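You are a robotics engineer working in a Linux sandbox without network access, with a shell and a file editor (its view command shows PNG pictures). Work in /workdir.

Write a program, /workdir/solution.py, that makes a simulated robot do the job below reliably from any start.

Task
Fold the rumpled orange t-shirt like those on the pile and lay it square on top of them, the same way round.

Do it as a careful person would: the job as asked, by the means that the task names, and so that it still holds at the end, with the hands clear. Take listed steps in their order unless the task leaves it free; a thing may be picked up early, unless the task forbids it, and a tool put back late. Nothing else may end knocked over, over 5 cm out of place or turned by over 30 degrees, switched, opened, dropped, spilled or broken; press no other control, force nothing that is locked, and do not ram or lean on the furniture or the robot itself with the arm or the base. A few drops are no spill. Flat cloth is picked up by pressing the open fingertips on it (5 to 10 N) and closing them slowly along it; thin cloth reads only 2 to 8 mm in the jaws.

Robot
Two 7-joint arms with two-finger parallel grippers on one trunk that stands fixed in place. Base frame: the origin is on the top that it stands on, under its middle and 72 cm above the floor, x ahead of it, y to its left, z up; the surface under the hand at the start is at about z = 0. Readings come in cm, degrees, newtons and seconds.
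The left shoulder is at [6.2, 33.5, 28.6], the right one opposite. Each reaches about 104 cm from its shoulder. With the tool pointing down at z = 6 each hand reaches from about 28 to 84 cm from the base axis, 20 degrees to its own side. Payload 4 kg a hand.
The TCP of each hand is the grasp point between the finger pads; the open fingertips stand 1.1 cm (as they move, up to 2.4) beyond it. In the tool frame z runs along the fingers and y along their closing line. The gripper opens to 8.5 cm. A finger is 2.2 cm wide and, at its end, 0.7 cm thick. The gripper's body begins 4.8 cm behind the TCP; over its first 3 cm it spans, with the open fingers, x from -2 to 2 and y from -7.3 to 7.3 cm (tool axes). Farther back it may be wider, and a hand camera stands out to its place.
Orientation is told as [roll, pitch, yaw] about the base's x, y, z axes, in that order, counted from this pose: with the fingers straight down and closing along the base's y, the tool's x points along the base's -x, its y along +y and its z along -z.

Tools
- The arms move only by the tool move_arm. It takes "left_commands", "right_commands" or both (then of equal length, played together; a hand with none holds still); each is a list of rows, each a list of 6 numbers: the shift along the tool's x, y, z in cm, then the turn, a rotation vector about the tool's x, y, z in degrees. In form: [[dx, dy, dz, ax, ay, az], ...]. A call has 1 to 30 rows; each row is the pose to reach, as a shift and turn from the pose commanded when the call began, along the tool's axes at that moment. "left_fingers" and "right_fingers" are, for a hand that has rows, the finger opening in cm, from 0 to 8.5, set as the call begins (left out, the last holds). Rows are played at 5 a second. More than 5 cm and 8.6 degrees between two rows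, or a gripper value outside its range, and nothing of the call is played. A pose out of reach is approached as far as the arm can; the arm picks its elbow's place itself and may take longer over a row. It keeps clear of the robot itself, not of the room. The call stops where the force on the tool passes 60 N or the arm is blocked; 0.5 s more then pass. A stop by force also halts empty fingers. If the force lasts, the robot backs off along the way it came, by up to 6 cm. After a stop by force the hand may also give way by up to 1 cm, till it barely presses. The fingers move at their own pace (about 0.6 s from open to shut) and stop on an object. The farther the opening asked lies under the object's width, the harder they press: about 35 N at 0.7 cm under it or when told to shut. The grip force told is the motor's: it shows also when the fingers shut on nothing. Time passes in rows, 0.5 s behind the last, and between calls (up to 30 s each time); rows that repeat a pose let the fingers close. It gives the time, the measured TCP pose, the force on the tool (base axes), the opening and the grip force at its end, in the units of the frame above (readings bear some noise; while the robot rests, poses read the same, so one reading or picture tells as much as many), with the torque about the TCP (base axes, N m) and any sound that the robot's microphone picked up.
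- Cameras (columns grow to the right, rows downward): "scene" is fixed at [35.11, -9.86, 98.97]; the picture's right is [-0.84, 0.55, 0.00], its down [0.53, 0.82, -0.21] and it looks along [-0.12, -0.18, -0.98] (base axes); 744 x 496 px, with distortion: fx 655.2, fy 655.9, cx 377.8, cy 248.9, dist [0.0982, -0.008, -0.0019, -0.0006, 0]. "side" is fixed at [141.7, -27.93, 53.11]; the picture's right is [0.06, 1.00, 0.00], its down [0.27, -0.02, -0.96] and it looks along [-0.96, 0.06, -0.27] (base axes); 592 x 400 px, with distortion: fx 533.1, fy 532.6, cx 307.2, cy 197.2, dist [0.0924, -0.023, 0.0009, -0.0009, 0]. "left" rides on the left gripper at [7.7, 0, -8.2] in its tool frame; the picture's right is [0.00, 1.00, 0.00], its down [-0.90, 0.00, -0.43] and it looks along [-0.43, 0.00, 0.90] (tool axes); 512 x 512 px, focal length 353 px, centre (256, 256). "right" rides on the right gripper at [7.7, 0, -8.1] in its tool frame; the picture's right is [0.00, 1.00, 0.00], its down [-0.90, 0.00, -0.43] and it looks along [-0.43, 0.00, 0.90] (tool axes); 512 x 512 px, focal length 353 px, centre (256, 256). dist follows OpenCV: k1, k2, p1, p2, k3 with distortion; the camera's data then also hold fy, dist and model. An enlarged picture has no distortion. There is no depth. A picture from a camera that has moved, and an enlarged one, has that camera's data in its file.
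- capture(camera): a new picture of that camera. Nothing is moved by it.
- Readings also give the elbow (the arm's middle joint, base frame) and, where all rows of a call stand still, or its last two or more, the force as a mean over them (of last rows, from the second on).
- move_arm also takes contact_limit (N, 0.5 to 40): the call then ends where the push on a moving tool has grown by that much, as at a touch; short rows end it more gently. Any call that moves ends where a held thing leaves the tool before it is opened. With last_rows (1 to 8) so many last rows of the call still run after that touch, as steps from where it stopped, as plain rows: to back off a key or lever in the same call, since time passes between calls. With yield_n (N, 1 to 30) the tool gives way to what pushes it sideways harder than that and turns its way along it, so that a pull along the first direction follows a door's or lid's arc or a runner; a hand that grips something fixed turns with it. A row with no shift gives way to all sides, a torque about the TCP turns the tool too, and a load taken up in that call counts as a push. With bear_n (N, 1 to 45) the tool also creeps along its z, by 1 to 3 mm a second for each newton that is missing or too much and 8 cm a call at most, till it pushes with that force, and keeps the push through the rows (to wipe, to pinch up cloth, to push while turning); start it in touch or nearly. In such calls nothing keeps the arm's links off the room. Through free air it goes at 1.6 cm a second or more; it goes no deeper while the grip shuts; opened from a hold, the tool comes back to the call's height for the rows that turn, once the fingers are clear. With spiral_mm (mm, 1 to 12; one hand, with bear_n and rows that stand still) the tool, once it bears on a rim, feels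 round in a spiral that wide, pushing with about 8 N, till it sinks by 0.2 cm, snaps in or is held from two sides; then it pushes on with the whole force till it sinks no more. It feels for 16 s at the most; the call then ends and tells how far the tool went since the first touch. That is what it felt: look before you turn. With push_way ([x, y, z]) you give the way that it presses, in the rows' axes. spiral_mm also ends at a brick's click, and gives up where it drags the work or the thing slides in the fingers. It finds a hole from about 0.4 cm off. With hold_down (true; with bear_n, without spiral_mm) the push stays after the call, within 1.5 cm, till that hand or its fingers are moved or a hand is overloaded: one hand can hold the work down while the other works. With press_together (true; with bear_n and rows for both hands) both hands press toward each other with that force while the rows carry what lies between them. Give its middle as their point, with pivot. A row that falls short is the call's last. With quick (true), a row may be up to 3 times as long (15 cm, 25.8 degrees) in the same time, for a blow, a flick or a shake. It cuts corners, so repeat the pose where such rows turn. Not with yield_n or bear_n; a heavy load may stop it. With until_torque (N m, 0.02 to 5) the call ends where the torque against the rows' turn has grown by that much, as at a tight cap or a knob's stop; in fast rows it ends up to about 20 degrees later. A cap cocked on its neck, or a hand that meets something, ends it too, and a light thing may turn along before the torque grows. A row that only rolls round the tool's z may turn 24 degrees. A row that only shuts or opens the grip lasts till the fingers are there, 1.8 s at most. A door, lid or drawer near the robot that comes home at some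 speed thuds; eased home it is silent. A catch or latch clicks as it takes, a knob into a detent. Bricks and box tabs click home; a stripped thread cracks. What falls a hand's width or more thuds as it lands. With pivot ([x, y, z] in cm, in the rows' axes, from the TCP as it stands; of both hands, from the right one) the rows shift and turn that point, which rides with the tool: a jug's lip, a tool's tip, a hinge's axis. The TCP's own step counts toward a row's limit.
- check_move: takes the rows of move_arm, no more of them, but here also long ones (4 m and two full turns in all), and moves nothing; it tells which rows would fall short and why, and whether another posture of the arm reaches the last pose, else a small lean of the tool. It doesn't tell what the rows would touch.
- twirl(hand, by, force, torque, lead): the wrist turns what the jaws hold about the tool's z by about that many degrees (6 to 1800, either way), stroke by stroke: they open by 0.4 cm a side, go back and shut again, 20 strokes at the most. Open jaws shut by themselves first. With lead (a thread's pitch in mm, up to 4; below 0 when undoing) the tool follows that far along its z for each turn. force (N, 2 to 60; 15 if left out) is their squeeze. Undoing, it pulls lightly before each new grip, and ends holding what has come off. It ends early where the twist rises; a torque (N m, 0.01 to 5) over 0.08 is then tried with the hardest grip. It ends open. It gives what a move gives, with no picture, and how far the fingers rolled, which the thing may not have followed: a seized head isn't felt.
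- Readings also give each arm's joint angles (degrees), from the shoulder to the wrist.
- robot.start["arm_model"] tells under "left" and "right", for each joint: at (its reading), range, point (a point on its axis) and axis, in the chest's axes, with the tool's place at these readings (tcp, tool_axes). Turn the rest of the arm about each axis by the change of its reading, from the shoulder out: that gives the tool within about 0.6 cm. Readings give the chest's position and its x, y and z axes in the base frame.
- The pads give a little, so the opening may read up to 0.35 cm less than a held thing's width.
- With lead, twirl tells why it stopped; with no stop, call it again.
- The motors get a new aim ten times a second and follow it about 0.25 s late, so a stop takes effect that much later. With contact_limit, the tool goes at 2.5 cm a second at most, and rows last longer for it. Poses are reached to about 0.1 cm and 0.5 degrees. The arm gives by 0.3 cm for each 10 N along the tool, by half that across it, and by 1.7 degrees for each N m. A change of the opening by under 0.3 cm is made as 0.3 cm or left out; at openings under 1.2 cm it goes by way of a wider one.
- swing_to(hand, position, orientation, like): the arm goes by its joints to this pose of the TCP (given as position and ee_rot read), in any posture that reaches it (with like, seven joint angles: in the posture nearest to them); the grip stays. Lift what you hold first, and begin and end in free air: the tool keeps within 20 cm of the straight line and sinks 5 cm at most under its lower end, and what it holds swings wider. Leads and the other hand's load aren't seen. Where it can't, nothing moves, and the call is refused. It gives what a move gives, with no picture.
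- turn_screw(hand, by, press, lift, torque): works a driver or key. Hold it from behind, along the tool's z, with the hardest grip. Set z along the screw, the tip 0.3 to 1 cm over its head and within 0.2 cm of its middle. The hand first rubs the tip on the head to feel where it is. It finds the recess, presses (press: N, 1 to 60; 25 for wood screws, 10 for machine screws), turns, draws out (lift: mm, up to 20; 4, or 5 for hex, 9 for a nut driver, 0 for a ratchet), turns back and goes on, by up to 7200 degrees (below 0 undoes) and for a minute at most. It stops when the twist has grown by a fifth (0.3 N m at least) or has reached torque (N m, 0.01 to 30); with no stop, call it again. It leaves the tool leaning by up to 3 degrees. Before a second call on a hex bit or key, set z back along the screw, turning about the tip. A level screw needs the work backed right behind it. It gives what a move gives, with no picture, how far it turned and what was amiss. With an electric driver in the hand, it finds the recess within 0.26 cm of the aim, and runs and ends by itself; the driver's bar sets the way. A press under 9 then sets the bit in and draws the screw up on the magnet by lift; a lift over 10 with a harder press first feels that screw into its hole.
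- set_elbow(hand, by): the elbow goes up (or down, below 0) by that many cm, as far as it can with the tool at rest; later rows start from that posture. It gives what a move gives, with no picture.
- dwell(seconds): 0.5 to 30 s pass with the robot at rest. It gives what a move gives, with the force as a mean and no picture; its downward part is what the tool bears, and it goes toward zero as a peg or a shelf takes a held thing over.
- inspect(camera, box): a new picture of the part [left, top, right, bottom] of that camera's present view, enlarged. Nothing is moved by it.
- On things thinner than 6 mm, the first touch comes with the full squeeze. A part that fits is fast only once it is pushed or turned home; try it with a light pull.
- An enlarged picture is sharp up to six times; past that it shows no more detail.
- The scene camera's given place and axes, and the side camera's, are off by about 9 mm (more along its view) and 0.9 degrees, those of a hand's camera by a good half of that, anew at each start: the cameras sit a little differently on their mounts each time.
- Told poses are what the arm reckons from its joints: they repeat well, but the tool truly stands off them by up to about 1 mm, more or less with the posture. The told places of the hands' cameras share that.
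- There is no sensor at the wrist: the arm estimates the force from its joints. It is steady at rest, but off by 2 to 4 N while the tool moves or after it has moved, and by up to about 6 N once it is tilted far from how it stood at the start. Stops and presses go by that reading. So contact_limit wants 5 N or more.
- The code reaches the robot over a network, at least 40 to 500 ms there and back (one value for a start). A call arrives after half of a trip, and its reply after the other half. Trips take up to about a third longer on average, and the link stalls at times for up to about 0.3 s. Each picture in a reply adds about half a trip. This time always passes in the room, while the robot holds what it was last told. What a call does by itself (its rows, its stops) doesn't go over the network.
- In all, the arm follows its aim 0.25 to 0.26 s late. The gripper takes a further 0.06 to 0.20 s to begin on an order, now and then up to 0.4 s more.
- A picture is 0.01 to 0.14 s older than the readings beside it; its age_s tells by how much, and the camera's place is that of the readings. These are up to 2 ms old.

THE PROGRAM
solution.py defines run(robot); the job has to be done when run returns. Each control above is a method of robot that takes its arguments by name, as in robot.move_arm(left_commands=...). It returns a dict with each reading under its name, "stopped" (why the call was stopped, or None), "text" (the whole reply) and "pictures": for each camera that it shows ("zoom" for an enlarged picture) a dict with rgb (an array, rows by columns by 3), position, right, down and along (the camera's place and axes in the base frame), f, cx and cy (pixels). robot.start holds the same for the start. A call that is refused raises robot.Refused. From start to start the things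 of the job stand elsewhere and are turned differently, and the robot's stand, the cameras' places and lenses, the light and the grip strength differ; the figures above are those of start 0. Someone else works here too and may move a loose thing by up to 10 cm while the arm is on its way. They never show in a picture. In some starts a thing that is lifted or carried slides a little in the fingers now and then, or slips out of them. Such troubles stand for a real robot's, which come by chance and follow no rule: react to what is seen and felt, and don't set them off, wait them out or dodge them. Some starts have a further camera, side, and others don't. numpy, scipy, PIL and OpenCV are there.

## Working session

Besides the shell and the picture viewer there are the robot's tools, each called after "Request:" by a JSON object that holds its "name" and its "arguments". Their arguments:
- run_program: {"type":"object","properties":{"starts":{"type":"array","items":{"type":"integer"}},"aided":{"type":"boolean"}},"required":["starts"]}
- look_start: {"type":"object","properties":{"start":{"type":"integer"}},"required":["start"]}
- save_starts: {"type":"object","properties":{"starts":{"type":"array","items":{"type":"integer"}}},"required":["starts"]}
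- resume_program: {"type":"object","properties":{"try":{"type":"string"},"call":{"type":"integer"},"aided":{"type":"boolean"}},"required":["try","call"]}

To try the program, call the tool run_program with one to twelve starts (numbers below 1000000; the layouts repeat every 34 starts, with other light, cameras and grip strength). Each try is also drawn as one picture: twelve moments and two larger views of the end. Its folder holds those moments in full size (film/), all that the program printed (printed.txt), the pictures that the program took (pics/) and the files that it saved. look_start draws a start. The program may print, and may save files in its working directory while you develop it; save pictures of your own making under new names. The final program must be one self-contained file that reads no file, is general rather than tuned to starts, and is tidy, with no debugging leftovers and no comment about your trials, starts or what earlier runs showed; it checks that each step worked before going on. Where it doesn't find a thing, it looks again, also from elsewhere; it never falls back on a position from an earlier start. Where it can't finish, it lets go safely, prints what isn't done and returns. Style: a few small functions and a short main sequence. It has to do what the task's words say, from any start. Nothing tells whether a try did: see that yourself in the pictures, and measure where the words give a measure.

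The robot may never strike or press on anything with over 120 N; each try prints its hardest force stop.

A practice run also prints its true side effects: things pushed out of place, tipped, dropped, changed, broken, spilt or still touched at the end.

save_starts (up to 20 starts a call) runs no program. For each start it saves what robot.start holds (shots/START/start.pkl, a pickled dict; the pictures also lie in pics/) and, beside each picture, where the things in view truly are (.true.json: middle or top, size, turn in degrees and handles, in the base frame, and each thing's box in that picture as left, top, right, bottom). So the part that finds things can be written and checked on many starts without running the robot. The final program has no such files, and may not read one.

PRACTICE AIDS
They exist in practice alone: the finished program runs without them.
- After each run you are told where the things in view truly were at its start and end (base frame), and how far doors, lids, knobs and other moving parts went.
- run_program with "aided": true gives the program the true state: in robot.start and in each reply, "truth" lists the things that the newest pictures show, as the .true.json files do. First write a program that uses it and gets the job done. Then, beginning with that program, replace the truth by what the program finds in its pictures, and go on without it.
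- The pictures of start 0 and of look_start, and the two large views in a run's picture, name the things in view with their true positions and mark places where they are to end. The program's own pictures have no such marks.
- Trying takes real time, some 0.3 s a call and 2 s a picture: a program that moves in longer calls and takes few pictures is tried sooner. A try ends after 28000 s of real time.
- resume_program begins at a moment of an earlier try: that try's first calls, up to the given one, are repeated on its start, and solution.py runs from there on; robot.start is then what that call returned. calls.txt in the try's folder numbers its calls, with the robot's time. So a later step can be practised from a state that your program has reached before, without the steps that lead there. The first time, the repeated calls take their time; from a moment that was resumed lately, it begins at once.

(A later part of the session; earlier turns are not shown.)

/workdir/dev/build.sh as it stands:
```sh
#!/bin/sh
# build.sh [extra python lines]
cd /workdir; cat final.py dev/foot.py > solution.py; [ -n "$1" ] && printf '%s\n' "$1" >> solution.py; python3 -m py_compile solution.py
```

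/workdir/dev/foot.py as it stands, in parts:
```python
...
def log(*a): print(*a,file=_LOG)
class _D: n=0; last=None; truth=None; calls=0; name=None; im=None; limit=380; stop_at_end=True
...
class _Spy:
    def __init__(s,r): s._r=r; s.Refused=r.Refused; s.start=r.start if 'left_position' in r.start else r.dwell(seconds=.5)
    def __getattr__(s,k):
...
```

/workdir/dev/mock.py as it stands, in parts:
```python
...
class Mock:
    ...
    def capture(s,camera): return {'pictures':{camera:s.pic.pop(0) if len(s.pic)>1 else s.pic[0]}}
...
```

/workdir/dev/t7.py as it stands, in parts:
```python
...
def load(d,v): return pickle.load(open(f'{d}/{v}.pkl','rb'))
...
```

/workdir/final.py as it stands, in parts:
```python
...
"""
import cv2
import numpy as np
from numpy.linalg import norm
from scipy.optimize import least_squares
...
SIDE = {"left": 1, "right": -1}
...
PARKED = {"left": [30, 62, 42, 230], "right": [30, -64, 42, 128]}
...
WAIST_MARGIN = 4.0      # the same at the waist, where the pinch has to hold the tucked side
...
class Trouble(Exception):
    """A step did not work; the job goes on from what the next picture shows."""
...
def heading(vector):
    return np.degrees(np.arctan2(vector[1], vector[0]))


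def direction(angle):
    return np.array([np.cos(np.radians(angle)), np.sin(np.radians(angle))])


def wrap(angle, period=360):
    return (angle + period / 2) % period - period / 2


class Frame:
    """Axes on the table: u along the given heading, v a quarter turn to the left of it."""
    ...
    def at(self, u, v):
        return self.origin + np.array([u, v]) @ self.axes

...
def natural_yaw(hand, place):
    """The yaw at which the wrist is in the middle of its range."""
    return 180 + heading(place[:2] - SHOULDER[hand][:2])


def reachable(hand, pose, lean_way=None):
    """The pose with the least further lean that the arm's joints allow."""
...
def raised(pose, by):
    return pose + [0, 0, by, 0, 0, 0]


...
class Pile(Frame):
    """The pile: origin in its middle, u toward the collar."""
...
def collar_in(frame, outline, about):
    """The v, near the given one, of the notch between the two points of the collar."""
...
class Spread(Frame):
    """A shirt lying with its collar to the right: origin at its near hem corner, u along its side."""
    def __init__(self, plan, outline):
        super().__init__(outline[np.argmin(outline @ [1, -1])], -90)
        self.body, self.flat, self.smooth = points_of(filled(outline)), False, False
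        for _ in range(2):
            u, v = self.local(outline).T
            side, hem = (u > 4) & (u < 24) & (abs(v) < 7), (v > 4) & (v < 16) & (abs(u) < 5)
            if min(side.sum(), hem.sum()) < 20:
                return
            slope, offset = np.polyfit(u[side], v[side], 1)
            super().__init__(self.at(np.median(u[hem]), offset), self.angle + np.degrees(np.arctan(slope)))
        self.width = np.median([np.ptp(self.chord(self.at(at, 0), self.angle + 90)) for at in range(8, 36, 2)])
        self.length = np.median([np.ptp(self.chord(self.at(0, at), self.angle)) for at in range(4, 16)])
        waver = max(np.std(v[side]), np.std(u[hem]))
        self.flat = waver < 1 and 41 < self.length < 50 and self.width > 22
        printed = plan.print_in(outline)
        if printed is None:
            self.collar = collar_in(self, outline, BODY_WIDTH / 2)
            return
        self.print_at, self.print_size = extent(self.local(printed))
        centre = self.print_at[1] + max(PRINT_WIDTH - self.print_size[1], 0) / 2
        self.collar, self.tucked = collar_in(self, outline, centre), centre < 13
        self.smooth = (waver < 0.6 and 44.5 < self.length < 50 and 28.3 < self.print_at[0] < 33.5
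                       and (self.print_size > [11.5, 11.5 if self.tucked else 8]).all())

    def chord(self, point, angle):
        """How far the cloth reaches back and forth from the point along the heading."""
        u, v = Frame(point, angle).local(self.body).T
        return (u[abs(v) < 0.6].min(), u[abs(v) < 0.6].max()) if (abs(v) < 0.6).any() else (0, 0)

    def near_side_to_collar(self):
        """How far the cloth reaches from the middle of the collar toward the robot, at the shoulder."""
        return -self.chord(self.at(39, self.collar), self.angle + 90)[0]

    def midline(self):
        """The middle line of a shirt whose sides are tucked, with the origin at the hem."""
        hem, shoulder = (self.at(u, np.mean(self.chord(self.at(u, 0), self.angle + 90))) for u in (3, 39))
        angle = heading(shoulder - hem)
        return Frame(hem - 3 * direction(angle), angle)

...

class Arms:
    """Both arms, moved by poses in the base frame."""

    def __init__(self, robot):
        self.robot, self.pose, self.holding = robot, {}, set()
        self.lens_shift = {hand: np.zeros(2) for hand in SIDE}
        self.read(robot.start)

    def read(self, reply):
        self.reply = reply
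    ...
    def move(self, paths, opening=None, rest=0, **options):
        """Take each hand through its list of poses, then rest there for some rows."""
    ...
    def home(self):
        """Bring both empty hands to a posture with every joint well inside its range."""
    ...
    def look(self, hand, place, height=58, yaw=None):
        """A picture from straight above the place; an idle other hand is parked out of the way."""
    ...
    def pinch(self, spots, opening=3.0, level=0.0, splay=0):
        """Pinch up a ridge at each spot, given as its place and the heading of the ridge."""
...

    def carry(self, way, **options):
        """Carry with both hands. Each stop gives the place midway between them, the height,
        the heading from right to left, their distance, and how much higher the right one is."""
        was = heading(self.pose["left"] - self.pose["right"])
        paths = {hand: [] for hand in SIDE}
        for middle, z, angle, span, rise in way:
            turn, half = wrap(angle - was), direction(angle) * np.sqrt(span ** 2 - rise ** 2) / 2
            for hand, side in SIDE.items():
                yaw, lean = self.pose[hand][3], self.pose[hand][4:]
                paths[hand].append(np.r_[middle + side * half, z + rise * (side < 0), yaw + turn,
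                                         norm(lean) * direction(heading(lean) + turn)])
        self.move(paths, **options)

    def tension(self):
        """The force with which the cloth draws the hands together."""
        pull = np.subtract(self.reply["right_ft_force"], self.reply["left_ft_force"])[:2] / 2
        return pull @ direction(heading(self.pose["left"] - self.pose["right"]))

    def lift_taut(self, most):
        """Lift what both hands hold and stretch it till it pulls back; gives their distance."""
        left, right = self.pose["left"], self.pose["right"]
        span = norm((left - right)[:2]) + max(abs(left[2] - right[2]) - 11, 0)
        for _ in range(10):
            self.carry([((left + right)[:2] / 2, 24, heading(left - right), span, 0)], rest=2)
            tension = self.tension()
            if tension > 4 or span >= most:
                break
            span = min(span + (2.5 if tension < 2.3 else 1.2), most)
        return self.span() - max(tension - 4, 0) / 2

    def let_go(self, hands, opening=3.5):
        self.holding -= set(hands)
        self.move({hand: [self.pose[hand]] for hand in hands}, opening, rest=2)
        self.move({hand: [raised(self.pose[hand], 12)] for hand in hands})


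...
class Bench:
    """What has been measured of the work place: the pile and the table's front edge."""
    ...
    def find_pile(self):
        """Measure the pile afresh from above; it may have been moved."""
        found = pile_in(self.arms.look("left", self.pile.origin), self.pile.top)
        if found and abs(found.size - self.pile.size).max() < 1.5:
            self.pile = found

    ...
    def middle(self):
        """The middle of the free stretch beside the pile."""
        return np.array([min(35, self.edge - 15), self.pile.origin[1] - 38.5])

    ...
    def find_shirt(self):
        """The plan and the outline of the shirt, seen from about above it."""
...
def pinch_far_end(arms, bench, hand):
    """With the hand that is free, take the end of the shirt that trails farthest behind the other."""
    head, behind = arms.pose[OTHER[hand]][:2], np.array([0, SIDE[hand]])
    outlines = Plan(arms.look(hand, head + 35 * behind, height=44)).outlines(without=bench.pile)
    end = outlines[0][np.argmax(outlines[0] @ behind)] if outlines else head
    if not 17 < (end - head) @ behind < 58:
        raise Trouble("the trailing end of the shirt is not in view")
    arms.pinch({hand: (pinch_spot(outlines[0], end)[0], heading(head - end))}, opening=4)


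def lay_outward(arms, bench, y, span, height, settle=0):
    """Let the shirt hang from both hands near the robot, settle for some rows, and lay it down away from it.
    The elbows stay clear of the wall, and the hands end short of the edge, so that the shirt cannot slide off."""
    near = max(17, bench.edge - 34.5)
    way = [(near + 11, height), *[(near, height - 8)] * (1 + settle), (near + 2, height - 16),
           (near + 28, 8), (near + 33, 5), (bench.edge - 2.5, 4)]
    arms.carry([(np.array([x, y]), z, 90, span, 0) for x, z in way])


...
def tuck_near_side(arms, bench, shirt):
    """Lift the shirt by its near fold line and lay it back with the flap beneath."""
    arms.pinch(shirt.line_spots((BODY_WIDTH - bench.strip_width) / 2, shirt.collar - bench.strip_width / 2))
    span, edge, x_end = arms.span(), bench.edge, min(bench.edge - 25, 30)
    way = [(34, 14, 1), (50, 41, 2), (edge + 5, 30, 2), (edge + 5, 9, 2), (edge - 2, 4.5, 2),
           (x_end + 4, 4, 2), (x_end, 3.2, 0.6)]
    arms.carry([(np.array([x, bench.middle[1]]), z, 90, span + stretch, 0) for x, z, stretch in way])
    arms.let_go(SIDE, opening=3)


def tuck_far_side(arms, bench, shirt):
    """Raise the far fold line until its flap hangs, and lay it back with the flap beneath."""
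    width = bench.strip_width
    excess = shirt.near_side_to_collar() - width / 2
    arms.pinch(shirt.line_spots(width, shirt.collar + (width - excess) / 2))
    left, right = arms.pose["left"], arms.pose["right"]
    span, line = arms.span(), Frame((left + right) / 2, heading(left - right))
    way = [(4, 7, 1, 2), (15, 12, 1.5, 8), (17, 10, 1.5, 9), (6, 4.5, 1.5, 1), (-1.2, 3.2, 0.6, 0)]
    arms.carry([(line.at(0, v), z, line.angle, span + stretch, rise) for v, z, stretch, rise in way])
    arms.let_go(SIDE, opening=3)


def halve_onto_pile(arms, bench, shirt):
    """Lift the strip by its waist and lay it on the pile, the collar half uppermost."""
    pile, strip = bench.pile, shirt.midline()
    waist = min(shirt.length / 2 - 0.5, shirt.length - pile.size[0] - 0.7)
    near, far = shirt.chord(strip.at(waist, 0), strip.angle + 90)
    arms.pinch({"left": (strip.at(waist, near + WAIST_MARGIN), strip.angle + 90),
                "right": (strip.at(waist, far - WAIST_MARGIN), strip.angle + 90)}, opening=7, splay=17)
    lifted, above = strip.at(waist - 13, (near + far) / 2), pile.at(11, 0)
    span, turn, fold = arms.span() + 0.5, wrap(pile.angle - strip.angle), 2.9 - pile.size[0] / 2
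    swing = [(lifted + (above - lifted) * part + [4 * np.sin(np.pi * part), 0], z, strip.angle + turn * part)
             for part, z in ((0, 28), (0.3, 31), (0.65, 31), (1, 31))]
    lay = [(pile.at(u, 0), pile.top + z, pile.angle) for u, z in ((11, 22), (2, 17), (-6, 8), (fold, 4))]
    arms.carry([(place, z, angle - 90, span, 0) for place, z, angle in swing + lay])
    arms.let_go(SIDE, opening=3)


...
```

```bash
cd /workdir && python3 - <<'E'
s=open('final.py').read()
def rep(a,b):
    global s
    assert s.count(a)==1,(s.count(a),a)
    s=s.replace(a,b)
# tucked by the reach at the shoulder
rep('''        self.collar, self.tucked = collar_in(self, outline, centre), centre < 13
''','''        self.collar = collar_in(self, outline, centre)
        self.tucked = centre < 13 and self.near_side_to_collar() < 14
''')
# carry relative to the pinch
rep('''    def carry(self, way, **options):
        """Carry with both hands. Each stop gives the place midway between them, the height,
        the heading from right to left, their distance, and how much higher the right one is."""
        was = heading(self.pose["left"] - self.pose["right"])
''','''    def carry(self, way, grips=None, **options):
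        """Carry with both hands, holding them as they are or as in the given poses. Each stop gives the place
        midway between them, the height, the heading from right to left, their distance, and how much higher
        the right one is."""
        grips = grips or self.pose
        was = heading(grips["left"] - grips["right"])
''')
rep('''                yaw, lean = self.pose[hand][3], self.pose[hand][4:]
''','''                yaw, lean = grips[hand][3], grips[hand][4:]
''')
rep('''    if not 17 < (end - head) @ behind < 58:
        raise Trouble("the trailing end of the shirt is not in view")
''','''    if not 23 < (end - head) @ behind < 58:
        raise Trouble("no end of the shirt trails clear of the hand")
''')
open('final.py','w').write(s)
E
grep -h -A14 'STEP halve' runs/02[34]_start*/log.txt | grep -E '^ +[0-9]+ [lr] ' | awk '{print}' | grep -E ' n (1[5-9]|2[0-9]|30) ' | sed -E 's/F \[[^]]*\]//' | cut -c1-130
python3 - <<'E'
import pickle
s=pickle.load(open('/workdir/shots/0/start.pkl','rb'))
for h in('left','right'): print([j['range'] for j in s['arm_model'][h]['joints']] if 'joints' in s['arm_model'][h] else s['arm_model'][h])
E
grep swing runs/027_start1039/calls.txt | tr '\n' ' '
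cat > dev/x6.py <<'E'
_D.limit=9999
def _halve(arms,b,strip,waist,near,far,dry):
    pile=b.pile
    spots={"left": (strip.at(waist, near + WAIST_MARGIN), strip.angle + 90),"right": (strip.at(waist, far - WAIST_MARGIN), strip.angle + 90)}
    if dry:
        apart=spots['left'][0]-spots['right'][0]; poses={}
        for hand,(place,ridge) in spots.items():
            yaw=natural_yaw(hand,place); yaw+=wrap(ridge-yaw,180); lean=-SIDE[hand]*17*apart/norm(apart)
            poses[hand]=raised(reachable(hand,[*place,2,yaw,*lean],direction(yaw)),1.6)
        arms.move({h:[raised(p,12),raised(p,9)] for h,p in poses.items()},2)
    else: arms.pinch(spots,opening=7,splay=17)
    grips=dict(arms.pose)
    lifted, above = strip.at(waist - 13, (near + far) / 2), pile.at(11, 0)
    span, turn, fold = arms.span() + 0.5, wrap(pile.angle - strip.angle), 2.9 - pile.size[0] / 2
    swing = [(lifted + (above - lifted) * part + [4 * np.sin(np.pi * part), 0], z, strip.angle + turn * part) for part, z in ((0, 28), (0.3, 31), (0.65, 31), (1, 31))]
    lay = [(pile.at(u, 0), pile.top + z, pile.angle) for u, z in ((11, 22), (2, 17), (-6, 8), (fold, 4))]
    W=[(place, z, angle - 90, span, 0) for place, z, angle in swing + lay]
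    if dry:
        arms.carry(W[:4],grips); arms.carry(W[4:],grips)
    else:
        for w in ([W[0]],[W[1]],[W[2]],[W[3]],[W[4]],[W[5]],W[6:]):
            arms.carry(w,grips)
            for cam in('left','right','scene'):
                r=arms.robot.capture(camera=cam); _D.n+=1
                pickle.dump((r['pictures'][cam],None),open('h%02d.pkl'%_D.n,'wb'))
                log('HOLD',_D.n,cam,np.round(w[-1][0],1),w[-1][1],[(t['centre'],t['yaw']) for t in r.get('truth',[]) if t['name'].startswith('folded')])
    arms.let_go(SIDE,opening=3)
class _B(Bench):
    def __init__(s,arms,edge,py):
        s.arms=arms; s.turns=0; s.edge=edge; s.pile=Pile([edge-21,py+.3],180,np.array([23.2,21.]),4.)
def _run(robot):
    arms=Arms(robot)
    if robot.start['clock']>5:
        b=Bench(arms); b.find_pile(); s=Spread(*b.find_shirt()); strip=s.midline()
        waist = min(s.length / 2 - 0.5, s.length - b.pile.size[0] - 0.7)
        _halve(arms,b,strip,waist,*s.chord(strip.at(waist, 0), strip.angle + 90),False)
        arms.look('left',b.pile.origin); return
    arms.home()
    for edge,py,dx in [(48,32,0),(48,32,-3),(48,27,0),(48,22,0),(48,17,0),(53,32,0),(53,17,0),(58,32,0),(58,17,0),(48,32,3)]:
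        b=_B(arms,edge,py); log('CASE',edge,py,dx)
        try:
            arms.move({"left": [[42, 25, 40, 180]], "right": [[42, -25, 40, 180]]}); arms.home()
            _halve(arms,b,Frame([min(edge-25,30)+9+dx,py-15],-90),22.5,-10,10,True)
        except Trouble as e: log('TROUBLE',e)
E
dev/build.sh "$(cat dev/x6.py)"
```

```text
    146 l [34.5 -6.7  3.6]  w 7.0 n 18 t401 r7 [  44   46  -29  105   60   42 -116] 
    146 r [47.1 -6.2  3.7]  w 7.04 n 18 t401 r7 [ 25  53  -5  78  -3  63 -25] 
    150 l [44.1 38.4  9.6]  w 0.64 n 30 t416 r80 [ -7  32  18 111 -32  49 137] 
    150 r [44.2 26.   9.4]  w 0.68 n 30 t416 r80 [  55   55    7   60  -21   53 -131] 
    115 l [27.6 -6.9  3.6]  w 7.04 n 18 t279 r8 [  53   44  -28  111   61   41 -127] 
    115 r [38.9 -6.6  3.7]  w 7.04 n 18 t279 r8 [ 24  46 -11  95  -1  53 -31] 
    119 l [34.  37.8  9.9]  w 0.76 n 30 t296 r97 [ -67   93 -116  127   67   97   26] 
    119 r [34.1 26.9  9.8]  w 0.64 n 30 t296 r97 [  62   48    2   74  -14   42 -142] 
    110 l [ 33.5 -11.7   3.5]  w 7.01 n 17 t260 r7 [ -81  -59 -121   96  -48   44  -28] 
    110 r [ 44.5 -10.9   3.6]  w 7.04 n 17 t260 r7 [ 21  48  -6  89  -2  57 -21] 
    114 l [39.4 32.7  9.6]  w 0.67 n 30 t273 r85 [  0  26  18 123 -36  42 138] 
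    114 r [39.1 21.8  9.5]  w 0.77 n 30 t273 r85 [  56   47    4   78  -19   42 -130] 
    142 l [ 33.2 -11.7   3.7]  w 7.04 n 17 t355 r8 [ -81  -59 -120   97  -51   43  -23] 
    142 r [ 45.1 -11.4   3.8]  w 7.04 n 17 t355 r8 [ 20  48  -4  88  -4  58 -22] 
    146 l [39.4 33.   9.7]  w 0.64 n 30 t372 r106 [ -3  26  15 123 -35  42 137] 
    146 r [39.2 21.4  9.8]  w 0.77 n 30 t372 r106 [  56   46    5   79  -20   42 -130] 
    101 l [ 35.2 -17.2   3.7]  w 6.99 n 16 t242 r8 [  55   52  -22   84   46   49 -104] 
    101 r [ 46.4 -16.5   3.6]  w 6.99 n 16 t242 r8 [ 17  48  -2  89  -3  58 -13] 
    105 l [44.1 27.7  9.8]  w 0.53 n 30 t256 r126 [  9  30  21 116 -40  45 131] 
    105 r [44.  16.8  9.8]  w 0.67 n 30 t256 r126 [  50   46    6   80  -23   43 -121] 
    198 l [27.1 -6.4  3.6]  w 7.04 n 18 t480 r8 [  52   43  -30  112   64   41 -127] 
    198 r [39.2 -6.6  3.5]  w 7.04 n 18 t480 r8 [ 25  46  -9  95  -3  52 -31] 
    202 l [34.  38.1  9.4]  w 0.71 n 30 t497 r83 [ -68   92 -114  127   68   96   27] 
    202 r [34.1 26.3  9.6]  w 0.68 n 30 t497 r83 [  62   48    3   75  -16   42 -139] 
{'at': [23.06, 39.59, -22.38, 50.81, 14.05, 91.73, 139.77], 'range': [[-175.0, 175.0], [-126.0, 126.0], [-175.0, 175.0], [2.0, 145.0], [-175.0, 175.0], [-117.0, 117.0], [-175.0, 175.0]], 'point': [[6.0, 33.0, -12.83], [6.21, 33.49, 0.0], [18.8, 28.83, 16.21], [30.73, 23.11, 32.58], [46.23, 9.18, 33.36], [54.3, 2.33, 33.68], [54.29, 2.32, 16.94]], 'axis': [[0.0, 0.0, -1.0], [0.3917, 0.9201, 0.0], [0.5864, -0.2496, 0.7706], [0.6322, 0.7358, -0.2427], [0.7631, -0.6456, 0.0301], [0.6459, 0.7634, -0.0001], [-0.0001, 0.0, -1.0]], 'slides': [False, False, False, False, False, False, False], 'tcp': [54.29, 2.32, 2.73], 'tool_axes': [[-1.0, 0.0, 0.0001], [0.0, 1.0, 0.0], [-0.0001, 0.0, -1.0]]}
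{'at': [8.89, 17.0, 43.89, 93.25, -12.16, 74.58, -142.97], 'range': [[-175.0, 175.0], [-126.0, 126.0], [-175.0, 175.0], [2.0, 145.0], [-175.0, 175.0], [-117.0, 117.0], [-175.0, 175.0]], 'point': [[6.0, -33.0, -12.83], [6.08, -33.53, 0.0], [12.26, -33.21, 20.12], [18.68, -31.74, 40.11], [35.09, -43.31, 34.47], [43.26, -49.44, 31.67], [43.29, -49.44, 14.92]], 'axis': [[0.0, 0.0, 1.0], [-0.1546, 0.988, 0.0], [-0.2888, -0.0452, -0.9563], [0.5436, 0.8145, -0.2027], [-0.7705, 0.58, 0.2645], [0.6015, 0.7988, 0.0005], [-0.0015, 0.0005, 1.0]], 'slides': [False, False, False, False, False, False, False], 'tcp': [43.32, -49.44, 0.72], 'tool_axes': [[-1.0, -0.0008, -0.0015], [-0.0008, 1.0, -0.0005], [0.0015, -0.0005, -1.0]]}
1 7.5 s swing_to 2 15.3 s swing_to 93 227.8 s swing_to 94 234.2 s swing_to 107 265.2 s swing_to 108 267.8 s swing_to 123 308.4 s swing_to 124 315.6 s swing_to 141 369.8 s swing_to 142 373.5 s swing_to 249 666.3 s swing_to 250 672.7 s swing_to 263 704.8 s swing_to 264 707.9 s swing_to 288 777.7 s swing_to 289 782.5 s swing_to 
```

Request:
{"name": "run_program", "arguments": {"starts": [0], "aided": true}}

```text
start 0: the program ran to its end; ended at 276 s after 80 calls; force stops 0; side effects: none; picture: runs/028_start0/film.png
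truly, at the start (base frame, cm): orange t-shirt middle [26.2, -14.8, 3.3], its own corners (two of the hem, then the upper outer ends) [[27.3, -9.8, 3.5], [28.9, -11.7, 0.1], [26.7, -18.8, 0.1], [20.3, -4.3, 1.1]], the middle of its top edge [20.0, -16.1, 0.2], 17% lying open; folded orange t-shirt middle [37.0, 32.3, 3.1], turned 91.0 degrees
truly, at the end (base frame, cm): orange t-shirt middle [26.2, -14.8, 3.3], its own corners (two of the hem, then the upper outer ends) [[27.3, -9.8, 3.5], [28.9, -11.7, 0.1], [26.7, -18.8, 0.1], [20.3, -4.3, 1.1]], the middle of its top edge [20.0, -16.1, 0.2], 17% lying open; folded orange t-shirt middle [37.0, 32.3, 3.1], turned 91.0 degrees; folded orange t-shirt middle [36.2, 31.8, 1.0], turned 89.0 degrees; thumb nut middle [27.5, 50.2, 1.2], turned -90.0 degrees; red spacer middle [22.5, 50.2, 2.1], turned 90.0 degrees; arm parts board middle [36.8, 56.2, 1.1], turned 90.0 degrees; red spacer middle [22.5, 54.2, 2.1], turned 90.0 degrees; blue motor arm middle [33.1, 56.6, 3.5], turned 90.0 degrees; orange motor arm middle [38.9, 56.6, 3.5], turned 90.0 degrees; red spacer middle [22.5, 58.2, 2.1], turned 90.0 degrees; orange motor arm middle [50.5, 56.6, 3.5], turned 90.0 degrees; red spacer middle [22.5, 62.2, 2.1], turned 90.0 degrees
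```

```bash
cd /workdir; grep -E 'CASE|TROUBLE|^ +[0-9]+ l ' runs/028_start0/log.txt | grep -v -E ' n 0 ' | sed -E 's/F \[[^]]*\]//' | grep -v -E '\[4[12]\.[0-9 ] +2[45]\.[0-9 ] +(39|40)' | cut -c1-110
```

```text
CASE 48 32 0
    6 l [26.  -5.5 12.6]  w 2.04 n 11 t23 r3 [  66   28  -10  111   33   41 -101] 
    7 l [16.1 38.6 31. ]  w 2.04 n 19 t28 r7 [ 65 -58  35 123  16  96  52] 
    8 l [35.8 38.6  8. ]  w 2.04 n 10 t35 r8 [-23  27   3 126 -28  37 142] 
    9 l [35.7 38.6  8. ]  w 3.04 n 3 t37 r3 [-23  27   3 126 -28  37 142] 
    10 l [35.8 38.6 20.1]  w 3.04 n 3 t39 r2 [-20  11   6 117 -19  59 129] 
CASE 48 32 -3
    14 l [22.8 -5.5 12.7]  w 2.04 n 11 t50 r5 [  68   27  -13  112   34   43 -106] 
    15 l [16.5 37.8 30.9]  w 2.04 n 19 t56 r6 [ 66 -57  34 123  16  95  48] 
    16 l [35.7 38.8  8. ]  w 2.04 n 10 t63 r7 [-23  27   3 126 -27  37 140] 
    17 l [35.7 38.8  8.1]  w 3.04 n 3 t64 r3 [-24  27   3 126 -27  36 140] 
    18 l [35.7 38.8 20.1]  w 3.04 n 3 t66 r2 [-21  11   6 117 -18  59 128] 
CASE 48 27 0
    22 l [ 26.  -10.6  12.6]  w 2.04 n 11 t77 r3 [ 68  32 -10 101  31  46 -99] 
    23 l [15.9 33.6 30.9]  w 2.04 n 19 t84 r8 [ -53   71 -166  124   19  107  -20] 
    24 l [15.9 33.6 29.4]  w 2.04 n 10 t86 r3 [ -55   72 -165  127   20  106  -19] 
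TROUBLE a move ended early: out of reach
CASE 48 22 0
    25 l [42. 25. 40.]  w 2.04 n 13 t90 r4 [-40  32 -95  80  33 101 -48] 
    28 l [ 26.2 -15.6  12.6]  w 2.04 n 12 t100 r5 [ 71  38  -9  91  29  51 -97] 
    29 l [15.9 28.6 30.8]  w 2.04 n 19 t105 r4 [ 81 -43  35 126   8  85  37] 
    30 l [35.7 28.6  8. ]  w 2.04 n 10 t111 r6 [ -2  25   8 132 -40  32 136] 
    31 l [35.7 28.6  8.1]  w 3.04 n 3 t113 r2 [ -2  25   8 132 -40  32 136] 
    32 l [35.8 28.7 20.1]  w 3.04 n 3 t114 r2 [  3   8  13 122 -22  54 114] 
CASE 48 17 0
    33 l [42. 25. 40.]  w 3.04 n 12 t118 r3 [ 22   7  11  81  -1  91 -10] 
    36 l [ 26.  -20.5  12.5]  w 2.04 n 13 t125 r3 [ 73  43  -7  80  26  56 -94] 
    37 l [16.  23.7 30.9]  w 2.04 n 19 t129 r4 [ 70 -31  26 125   1  78  42] 
    38 l [35.8 23.6  7.9]  w 2.04 n 10 t133 r4 [137 -37 124 133  33  24  53] 
    39 l [35.7 23.6  8. ]  w 3.04 n 3 t134 r3 [137 -37 124 134  33  24  53] 
    40 l [35.7 23.6 19.9]  w 3.04 n 3 t136 r2 [115 -27  95 124  15  48  62] 
CASE 53 32 0
    44 l [31.1 -5.6 12.7]  w 2.04 n 10 t152 r3 [ 63  29  -5 107  29  40 -90] 
    45 l [21.1 38.5 31. ]  w 2.04 n 19 t156 r6 [ 75 -56  42 120  21  94  51] 
    46 l [40.8 38.5  8.1]  w 2.04 n 10 t159 r3 [108 -71  91 119  61  67  48] 
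    47 l [40.7 38.5  8. ]  w 3.04 n 3 t161 r2 [108 -71  91 120  61  67  47] 
    48 l [40.7 38.5 20.1]  w 3.04 n 3 t162 r2 [105 -61  78 111  45  78  52] 
CASE 53 17 0
    52 l [ 30.9 -20.4  12.4]  w 2.04 n 13 t178 r5 [ 70  44  -5  77  24  56 -88] 
    53 l [21.2 23.6 31. ]  w 2.04 n 19 t184 r6 [ 61 -30  30 125   0  71  56] 
    54 l [40.7 23.6  8. ]  w 2.04 n 10 t187 r3 [143 -37 132 125  21  27  66] 
    55 l [40.7 23.6  8. ]  w 3.04 n 3 t189 r2 [143 -37 132 125  21  27  66] 
    56 l [40.7 23.7 20. ]  w 3.04 n 3 t190 r2 [128 -24 113 117   8  48  73] 
CASE 58 32 0
    60 l [32.9 -5.5 12.6]  w 2.04 n 10 t206 r5 [ 61  30  -5 106  28  39 -86] 
    61 l [25.9 38.4 31.1]  w 2.04 n 19 t212 r6 [ 70 -43  55 116  19  85  67] 
    62 l [45.7 38.7  8.1]  w 2.04 n 10 t215 r4 [115 -59 107 111  49  55  61] 
    63 l [45.7 38.7  8.1]  w 3.04 n 3 t217 r3 [115 -59 107 111  49  55  61] 
    64 l [45.8 38.6 19.9]  w 3.04 n 3 t219 r3 [111 -50  95 103  36  70  66] 
CASE 58 17 0
    68 l [ 33.1 -20.6  12.8]  w 2.04 n 13 t234 r4 [ 69  44  -4  76  23  55 -84] 
    69 l [26.2 23.5 31. ]  w 2.04 n 19 t239 r5 [ 50 -18  34 120  -6  70  75] 
    70 l [45.8 23.6  8. ]  w 2.04 n 10 t242 r3 [ 28  37  40 115 -54  51 136] 
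    71 l [45.8 23.6  8. ]  w 3.04 n 3 t244 r2 [ 28  37  40 115 -54  51 137] 
    72 l [45.7 23.6 20. ]  w 3.04 n 3 t245 r2 [ 35  24  48 107 -38  65 120] 
CASE 48 32 3
    76 l [28.9 -5.4 12.4]  w 2.04 n 10 t258 r2 [ 64  29  -7 109  31  40 -95] 
    77 l [16.1 38.7 31. ]  w 2.04 n 19 t264 r8 [ 65 -58  35 123  16  96  51] 
    78 l [35.8 38.7  8.1]  w 2.04 n 10 t271 r7 [-26  27   0 127 -27  35 139] 
    79 l [35.8 38.7  8.1]  w 3.04 n 3 t274 r3 [-26  27   0 127 -27  35 139] 
    80 l [35.9 38.8 20. ]  w 3.04 n 3 t276 r2 [-24  11   2 118 -18  58 127] 
```

```bash
cd /workdir && python3 - <<'E'
s=open('final.py').read()
def rep(a,b):
    global s
    assert s.count(a)==1,(s.count(a),a)
    s=s.replace(a,b)
rep('''import cv2
import numpy as np
''','''from collections import namedtuple

import cv2
import numpy as np
''')
rep('''class Arms:
''','''# A stop of both hands: the place midway between them, the height, the heading from right to left, their
# distance, how much higher the right one is, and how far the left one leans across the line between them.
Stop = namedtuple("Stop", "middle z angle span rise lean", defaults=(0, 0))


class Arms:
''')
a=s.index('    def carry(self'); b=s.index('    def tension(')
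s=s[:a]+'''    def carry(self, way, grips=None, **options):
        """Carry with both hands through the stops, holding them as they are or as in the given poses."""
        grips = grips or self.pose
        paths = {hand: [] for hand in SIDE}
        for stop in way:
            turn = wrap(stop.angle - heading(grips["left"] - grips["right"]))
            half = direction(stop.angle) * np.sqrt(stop.span ** 2 - stop.rise ** 2) / 2
            for hand, side in SIDE.items():
                yaw, lean = grips[hand][3], grips[hand][4:]
                lean = norm(lean) * direction(heading(lean) + turn)
                lean += (side > 0) * stop.lean * direction(stop.angle + 90)
                paths[hand].append(np.r_[stop.middle + side * half, stop.z + (side < 0) * stop.rise, yaw + turn, lean])
        self.move(paths, **options)

'''+s[b:]
rep('''self.carry([((left + right)[:2] / 2, 24, heading(left - right), span, 0)], rest=2)''','''self.carry([Stop((left + right)[:2] / 2, 24, heading(left - right), span)], rest=2)''')
rep('''arms.carry([(np.array([x, y]), z, 90, span, 0) for x, z in way])''','''arms.carry([Stop(np.array([x, y]), z, 90, span) for x, z in way])''')
rep('''arms.carry([(np.array([x, bench.middle[1]]), z, 90, span + stretch, 0) for''','''arms.carry([Stop(np.array([x, bench.middle[1]]), z, 90, span + stretch) for''')
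rep('''arms.carry([(line.at(0, v), z,''','''arms.carry([Stop(line.at(0, v), z,''')
rep('''    arms.carry([(place, z, angle - 90, span, 0) for place, z, angle in swing + lay])
''','''    arms.carry([Stop(place, z, angle - 90, span) for place, z, angle in swing + lay])
''')
open('final.py','w').write(s)
s=open('dev/x6.py').read()
rep('''    W=[(place, z, angle - 90, span, 0) for place, z, angle in swing + lay]
''','''    W=[Stop(place, z, angle - 90, span, 0, k*np.clip(K*(36-place[0]),0,45)) for (place, z, angle),k in zip(swing + lay,(0,.3,.65,1,1,1,1,1))]
''')
rep('''    for edge,py,dx in [(48,32,0),(48,32,-3),(48,27,0),(48,22,0),(48,17,0),(53,32,0),(53,17,0),(58,32,0),(58,17,0),(48,32,3)]:
''','''    global K
    mode=MODES[int(round(robot.start['left_position'][0]*100))]; K=mode[0]; log('MODE',mode)
    for edge,py,dx in [(48,32,0),(48,27,0),(48,22,0),(48,17,0),(53,32,0),(53,27,0),(53,17,0),(58,32,0),(58,22,0),(44,30,0)]:
''')
rep('''            _halve(arms,b,Frame''','''            if mode[1]: arms.move({'left':[PARKED['left']],'right':[PARKED['right']]}); arms.move({'left':[[33,py-36,47,110,-8,-22]]})
            if mode[1]==2: arms.read(robot.set_elbow(hand='left',by=-12))
            _halve(arms,b,Frame''')
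rep("arms.carry(W[:4],grips); arms.carry(W[4:],grips)","arms.carry(W[:4],grips); log('ELBOW',arms.reply['left_elbow']); arms.carry(W[4:],grips)")
import pickle
M={int(round(pickle.load(open(f'shots/{k}/start.pkl','rb'))['left_position'][0]*100)):m for k,m in zip((0,1,2,3),((2,0),(2,1),(2,2),(2.6,1)))}
print(M); s+=f'K=2; MODES={M}\n'
open('dev/x6.py','w').write(s)
E
dev/build.sh "$(cat dev/x6.py)"
```

```text
{5428: (2, 0), 5433: (2, 1), 4592: (2, 2), 5431: (2.6, 1)}
```

Request:
{"name": "run_program", "arguments": {"starts": [0,1,2,3], "aided": true}}

```text
start 0: the program ran to its end; ended at 277 s after 79 calls; force stops 0; side effects: none; picture: runs/029_start0/film.png
truly, at the start (base frame, cm): orange t-shirt middle [26.2, -14.8, 3.3], its own corners (two of the hem, then the upper outer ends) [[27.3, -9.8, 3.5], [28.9, -11.7, 0.1], [26.7, -18.8, 0.1], [20.3, -4.3, 1.1]], the middle of its top edge [20.0, -16.1, 0.2], 17% lying open; folded orange t-shirt middle [37.0, 32.3, 3.1], turned 91.0 degrees
truly, at the end (base frame, cm): orange t-shirt middle [26.2, -14.8, 3.3], its own corners (two of the hem, then the upper outer ends) [[27.3, -9.8, 3.5], [28.9, -11.7, 0.1], [26.7, -18.8, 0.1], [20.3, -4.3, 1.1]], the middle of its top edge [20.0, -16.1, 0.2], 17% lying open; red spacer middle [22.5, 50.2, 2.1], turned 90.0 degrees; folded orange t-shirt middle [37.0, 32.3, 3.1], turned 91.0 degrees; folded orange t-shirt middle [36.2, 31.8, 1.0], turned 89.0 degrees; thumb nut middle [27.5, 50.2, 1.2], turned -90.0 degrees; red spacer middle [22.5, 54.2, 2.1], turned 90.0 degrees; thumb nut middle [27.5, 54.2, 1.2], turned -90.0 degrees; red spacer middle [22.5, 58.2, 2.1], turned 90.0 degrees; thumb nut middle [27.5, 58.2, 1.2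], turned -90.0 degrees; red spacer middle [22.5, 62.2, 2.1], turned 90.0 degrees; blue motor arm middle [33.1, 56.6, 3.5], turned 90.0 degrees; thumb nut middle [27.5, 62.2, 1.2], turned -90.0 degrees

start 1: the program ran to its end; ended at 354 s after 99 calls; force stops 0; side effects: none; picture: runs/029_start1/film.png
truly, at the start (base frame, cm): orange t-shirt middle [20.8, -14.1, 3.3], its own corners (two of the hem, then the upper outer ends) [[24.6, -10.6, 3.5], [24.8, -13.1, 0.1], [19.0, -17.7, 0.1], [21.8, -2.1, 1.1]], the middle of its top edge [14.9, -11.7, 0.2], 17% lying open
truly, at the end (base frame, cm): orange t-shirt middle [20.8, -14.1, 3.3], its own corners (two of the hem, then the upper outer ends) [[24.6, -10.6, 3.5], [24.8, -13.1, 0.1], [19.0, -17.7, 0.1], [21.8, -2.1, 1.1]], the middle of its top edge [14.9, -11.7, 0.2], 17% lying open; folded orange t-shirt middle [27.0, 32.3, 3.1], turned 91.0 degrees; folded orange t-shirt middle [26.2, 31.8, 1.0], turned 89.0 degrees; red spacer middle [12.5, 50.2, 2.1], turned 90.0 degrees; thumb nut middle [17.5, 50.2, 1.2], turned -90.0 degrees; red spacer middle [12.5, 54.2, 2.1], turned 90.0 degrees; red spacer middle [12.5, 58.2, 2.1], turned 90.0 degrees; blue motor arm middle [23.1, 56.6, 3.5], turned 90.0 degrees; arm parts board middle [26.8, 56.2, 1.1], turned 90.0 degrees; red spacer middle [12.5, 62.2, 2.1], turned 90.0 degrees; orange motor arm middle [28.9, 56.6, 3.5], turned 90.0 degrees; blue motor arm middle [34.7, 56.6, 3.5], turned 90.0 degrees

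start 2: the program ran to its end; ended at 374 s after 109 calls; force stops 0; side effects: none; picture: runs/029_start2/film.png
truly, at the start (base frame, cm): orange t-shirt middle [28.6, -15.0, 3.3], its own corners (two of the hem, then the upper outer ends) [[30.6, -10.3, 3.5], [31.8, -12.4, 0.1], [28.4, -19.1, 0.1], [24.6, -3.7, 1.1]], the middle of its top edge [22.3, -15.3, 0.2], 17% lying open
truly, at the end (base frame, cm): orange t-shirt middle [28.6, -15.0, 3.3], its own corners (two of the hem, then the upper outer ends) [[30.6, -10.3, 3.5], [31.8, -12.4, 0.1], [28.4, -19.1, 0.1], [24.6, -3.7, 1.1]], the middle of its top edge [22.3, -15.3, 0.2], 17% lying open; red spacer middle [22.5, 50.2, 2.1], turned 90.0 degrees; folded orange t-shirt middle [37.0, 32.3, 3.1], turned 91.0 degrees; folded orange t-shirt middle [36.2, 31.8, 1.0], turned 89.0 degrees; thumb nut middle [27.5, 50.2, 1.2], turned -90.0 degrees; red spacer middle [22.5, 54.2, 2.1], turned 90.0 degrees; thumb nut middle [27.5, 54.2, 1.2], turned -90.0 degrees; red spacer middle [22.5, 58.2, 2.1], turned 90.0 degrees; thumb nut middle [27.5, 58.2, 1.2], turned -90.0 degrees; red spacer middle [22.5, 62.2, 2.1], turned 90.0 degrees; blue motor arm middle [33.1, 56.6, 3.5], turned 90.0 degrees; thumb nut middle [27.5, 62.2, 1.2], turned -90.0 degrees

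start 3: the program ran to its end; ended at 349 s after 99 calls; force stops 0; side effects: none; picture: runs/029_start3/film.png
truly, at the start (base frame, cm): orange t-shirt middle [26.9, -13.9, 3.3], its own corners (two of the hem, then the upper outer ends) [[30.9, -10.6, 3.5], [31.0, -13.1, 0.1], [24.9, -17.4, 0.1], [28.7, -2.0, 1.1]], the middle of its top edge [21.2, -11.1, 0.2], 18% lying open; folded orange t-shirt middle [37.0, 32.3, 3.1], turned 91.0 degrees; folded orange t-shirt middle [36.2, 31.8, 1.0], turned 89.0 degrees
truly, at the end (base frame, cm): orange t-shirt middle [26.9, -13.9, 3.3], its own corners (two of the hem, then the upper outer ends) [[30.9, -10.6, 3.5], [31.0, -13.1, 0.1], [24.9, -17.4, 0.1], [28.7, -2.0, 1.1]], the middle of its top edge [21.2, -11.1, 0.2], 18% lying open; red spacer middle [22.5, 50.2, 2.1], turned 90.0 degrees; folded orange t-shirt middle [37.0, 32.3, 3.1], turned 91.0 degrees; folded orange t-shirt middle [36.2, 31.8, 1.0], turned 89.0 degrees; thumb nut middle [27.5, 50.2, 1.2], turned -90.0 degrees; red spacer middle [22.5, 54.2, 2.1], turned 90.0 degrees; thumb nut middle [27.5, 54.2, 1.2], turned -90.0 degrees; red spacer middle [22.5, 58.2, 2.1], turned 90.0 degrees; thumb nut middle [27.5, 58.2, 1.2], turned -90.0 degrees; red spacer middle [22.5, 62.2, 2.1], turned 90.0 degrees; blue motor arm middle [33.1, 56.6, 3.5], turned 90.0 degrees; thumb nut middle [27.5, 62.2, 1.2], turned -90.0 degrees
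```

```bash
cd /workdir && cat > dev/dry.py <<'E'
import sys,re,glob
for d in sorted(glob.glob(f'/workdir/runs/{sys.argv[1]}_start*')):
    L=open(d+'/log.txt').read().split('\n')
    J=lambda l: ','.join(re.findall(r'\[([^]]*)\]',l)[2].split())+' '+re.search(r' r(\d+) ',l)[0].strip()
    for i,l in enumerate(L):
        if l.startswith('MODE'): print(l)
        if l.startswith('CASE'): c=l
        if l.startswith('TROUBLE'): print('  ',c,l,J(L[i-2]))
        if l.startswith('ELBOW'): print(c[5:10],J(L[i-2]),l[6:],J(L[i+1]))
E
python3 dev/dry.py 029
```

```text
MODE (2, 0)
48 32 -55,86,-140,112,10,117,-11 r10 [28.73, 68.41, 31.39] -69,91,-108,124,70,91,31 r4
48 27 -45,87,-143,115,12,110,-20 r9 [34.4, 63.98, 30.9] -59,95,-113,128,72,96,18 r4
48 22 108,-45,74,119,2,94,43 r7 [16.29, 60.79, 58.38] 119,-53,103,132,55,43,36 r4
48 17 109,-21,90,120,-9,91,67 r5 [11.89, 46.39, 67.98] 139,-36,127,133,26,24,60 r4
53 32 93,-44,76,110,14,103,61 r6 [8.69, 61.89, 58.99] 108,-62,100,119,54,57,55 r4
53 27 97,-42,75,113,9,97,56 r4 [10.71, 60.53, 60.11] 116,-56,104,123,52,49,49 r3
53 17 52,3,55,114,-17,95,97 r5 [8.5, 31.09, 70.6] 30,33,40,124,-55,47,142 r3
58 32 91,-41,76,107,16,97,66 r5 [7.78, 60.41, 60.52] 114,-60,105,111,50,56,60 r3
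58 22 39,0,49,111,-13,90,102 r5 [7.4, 32.9, 70.62] 20,37,39,115,-52,53,142 r3
   CASE 44 30 0 TROUBLE a move ended early: out of reach -32,85,-166,121,15,109,-58 r6
MODE (2, 1)
48 32 -55,85,-140,113,10,116,-12 r10 [28.2, 68.6, 32.0] -69,90,-108,124,70,91,30 r4
48 27 -45,86,-142,115,12,110,-19 r9 [34.1, 64.2, 31.49] -59,93,-112,128,72,94,19 r4
48 22 110,-52,69,120,4,94,32 r5 [18.48, 63.4, 54.9] 119,-61,95,132,61,52,28 r3
48 17 115,-40,75,120,-1,87,40 r5 [18.29, 57.1, 60.79] 131,-45,112,133,49,33,35 r4
53 32 93,-46,74,110,14,103,57 r6 [8.72, 62.78, 58.19] 108,-64,98,120,56,59,51 r3
53 27 99,-46,70,113,11,98,49 r6 [11.9, 62.7, 57.78] 115,-61,99,123,57,54,44 r4
53 17 51,3,53,114,-17,94,96 r4 [8.41, 31.19, 70.6] 30,33,41,124,-56,48,142 r3
58 32 92,-43,74,107,17,98,62 r3 [8.1, 61.49, 59.51] 114,-63,103,111,52,58,57 r3
58 22 91,-17,85,111,-2,87,81 r4 [7.39, 44.89, 68.9] 136,-43,129,115,27,37,69 r4
   CASE 44 30 0 TROUBLE a move ended early: out of reach -27,86,-171,121,14,110,-66 r6
MODE (2, 2)
48 32 -56,85,-139,113,10,116,-9 r6 [27.68, 68.88, 32.09] -68,90,-108,124,69,91,32 r4
48 27 -46,86,-142,115,12,110,-18 r5 [33.8, 64.51, 31.5] -60,94,-112,127,72,94,20 r4
48 22 -34,87,-145,117,17,104,-29 r5 [39.51, 58.4, 30.91] -49,95,-115,130,74,96,7 r3
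48 17 -26,87,-144,117,22,100,-33 r5 [42.9, 53.09, 31.21] -39,97,-116,131,77,97,-2 r4
53 32 -62,76,-132,108,20,116,9 r4 [23.4, 70.01, 38.8] -65,88,-104,116,71,88,36 r3
53 27 -54,77,-135,111,20,111,0 r4 [28.71, 67.21, 38.0] -57,92,-109,120,74,92,25 r2
53 17 -31,79,-140,112,27,103,-21 r4 [40.19, 56.2, 36.49] -39,97,-114,122,80,97,7 r2
58 32 -64,71,-130,104,29,114,20 r5 [21.69, 69.61, 42.2] -61,85,-99,107,70,85,42 r3
58 22 -48,72,-132,108,30,105,3 r5 [31.29, 63.9, 41.88] -46,94,-110,112,78,94,23 r2
   CASE 44 30 0 TROUBLE a move ended early: out of reach -32,86,-166,121,15,109,-59 r6
MODE (2.6, 1)
48 32 -53,88,-138,112,9,117,-14 r8 [29.41, 67.99, 29.88] -69,91,-108,125,70,91,30 r4
48 27 -44,90,-141,115,11,110,-21 r9 [34.98, 63.5, 28.7] -59,93,-111,127,71,94,20 r4
48 22 114,-54,73,119,4,95,32 r5 [20.72, 63.28, 53.82] 127,-38,123,132,31,28,64 r4
48 17 118,-42,81,119,-1,88,41 r6 [20.4, 56.99, 60.01] 132,-44,113,134,49,31,34 r5
53 32 101,-46,84,108,12,107,58 r7 [13.1, 62.2, 58.09] 108,-62,100,120,55,57,53 r3
53 27 106,-47,81,111,9,102,51 r5 [15.81, 61.7, 57.8] 115,-60,101,122,56,53,46 r3
53 17 42,12,48,112,-19,101,103 r6 [13.4, 27.38, 69.59] 29,33,39,124,-54,47,141 r3
58 32 97,-42,80,105,16,101,63 r4 [10.91, 60.8, 59.8] 114,-61,104,111,51,57,58 r2
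58 22 104,-24,91,109,0,90,71 r5 [11.29, 48.7, 67.28] 135,-45,126,115,30,37,65 r3
   CASE 44 30 0 TROUBLE a move ended early: out of reach -30,88,-167,120,14,109,-60 r9
```

```bash
cd /workdir && python3 - <<'E'
s=open('dev/x6.py').read()
s=s.replace("k*np.clip(K*(36-place[0]),0,45)) for (place, z, angle),k in zip(swing + lay,(0,.3,.65,1,1,1,1,1))]","k*np.clip(4*(26-above[0]),0,45)) for (place, z, angle),k in zip(swing + lay,(0,.3,.65,1,1,.55,.15,0))]")
s=s.replace("if robot.start['clock']>5:","if robot.start.get('clock',9)>5:")
open('dev/x6.py','w').write(s)
E
dev/build.sh "$(cat dev/x6.py)"; sed -n 172,176p runs/027_start1041/calls.txt
```

```text
172 477.7 s capture
173 480.8 s move_arm
174 481.2 s capture
175 486.9 s move_arm
176 489.6 s move_arm
```

Request:
{"name": "resume_program", "arguments": {"try": "027_start1041", "call": 174, "aided": true}}

```text
start 1041: the program ran to its end; ended at 585 s after 54 calls; force stops 0; side effects: none; picture: runs/030_start1041/film.png
truly, at the start (base frame, cm): orange t-shirt middle [27.3, -7.4, 3.3], its own corners (two of the hem, then the upper outer ends) [[31.0, -3.7, 3.5], [31.3, -6.2, 0.1], [25.6, -11.1, 0.1], [27.9, 4.6, 1.1]], the middle of its top edge [21.4, -5.2, 0.2], 18% lying open; folded orange t-shirt middle [37.0, 32.3, 3.1], turned 91.0 degrees
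truly, at the end (base frame, cm): orange t-shirt middle [37.3, 32.1, 5.6], its own corners (two of the hem, then the upper outer ends) [[35.9, 24.1, 6.4], [28.6, 38.2, 4.6], [30.0, 29.8, 6.0], [31.6, 28.6, 6.7]], the middle of its top edge [25.4, 31.0, 4.3], 28% lying open; wiring chart middle [5.1, -70.0, 13.3], turned 90.0 degrees; folded orange t-shirt middle [33.0, 31.6, 3.1], turned 97.0 degrees
```

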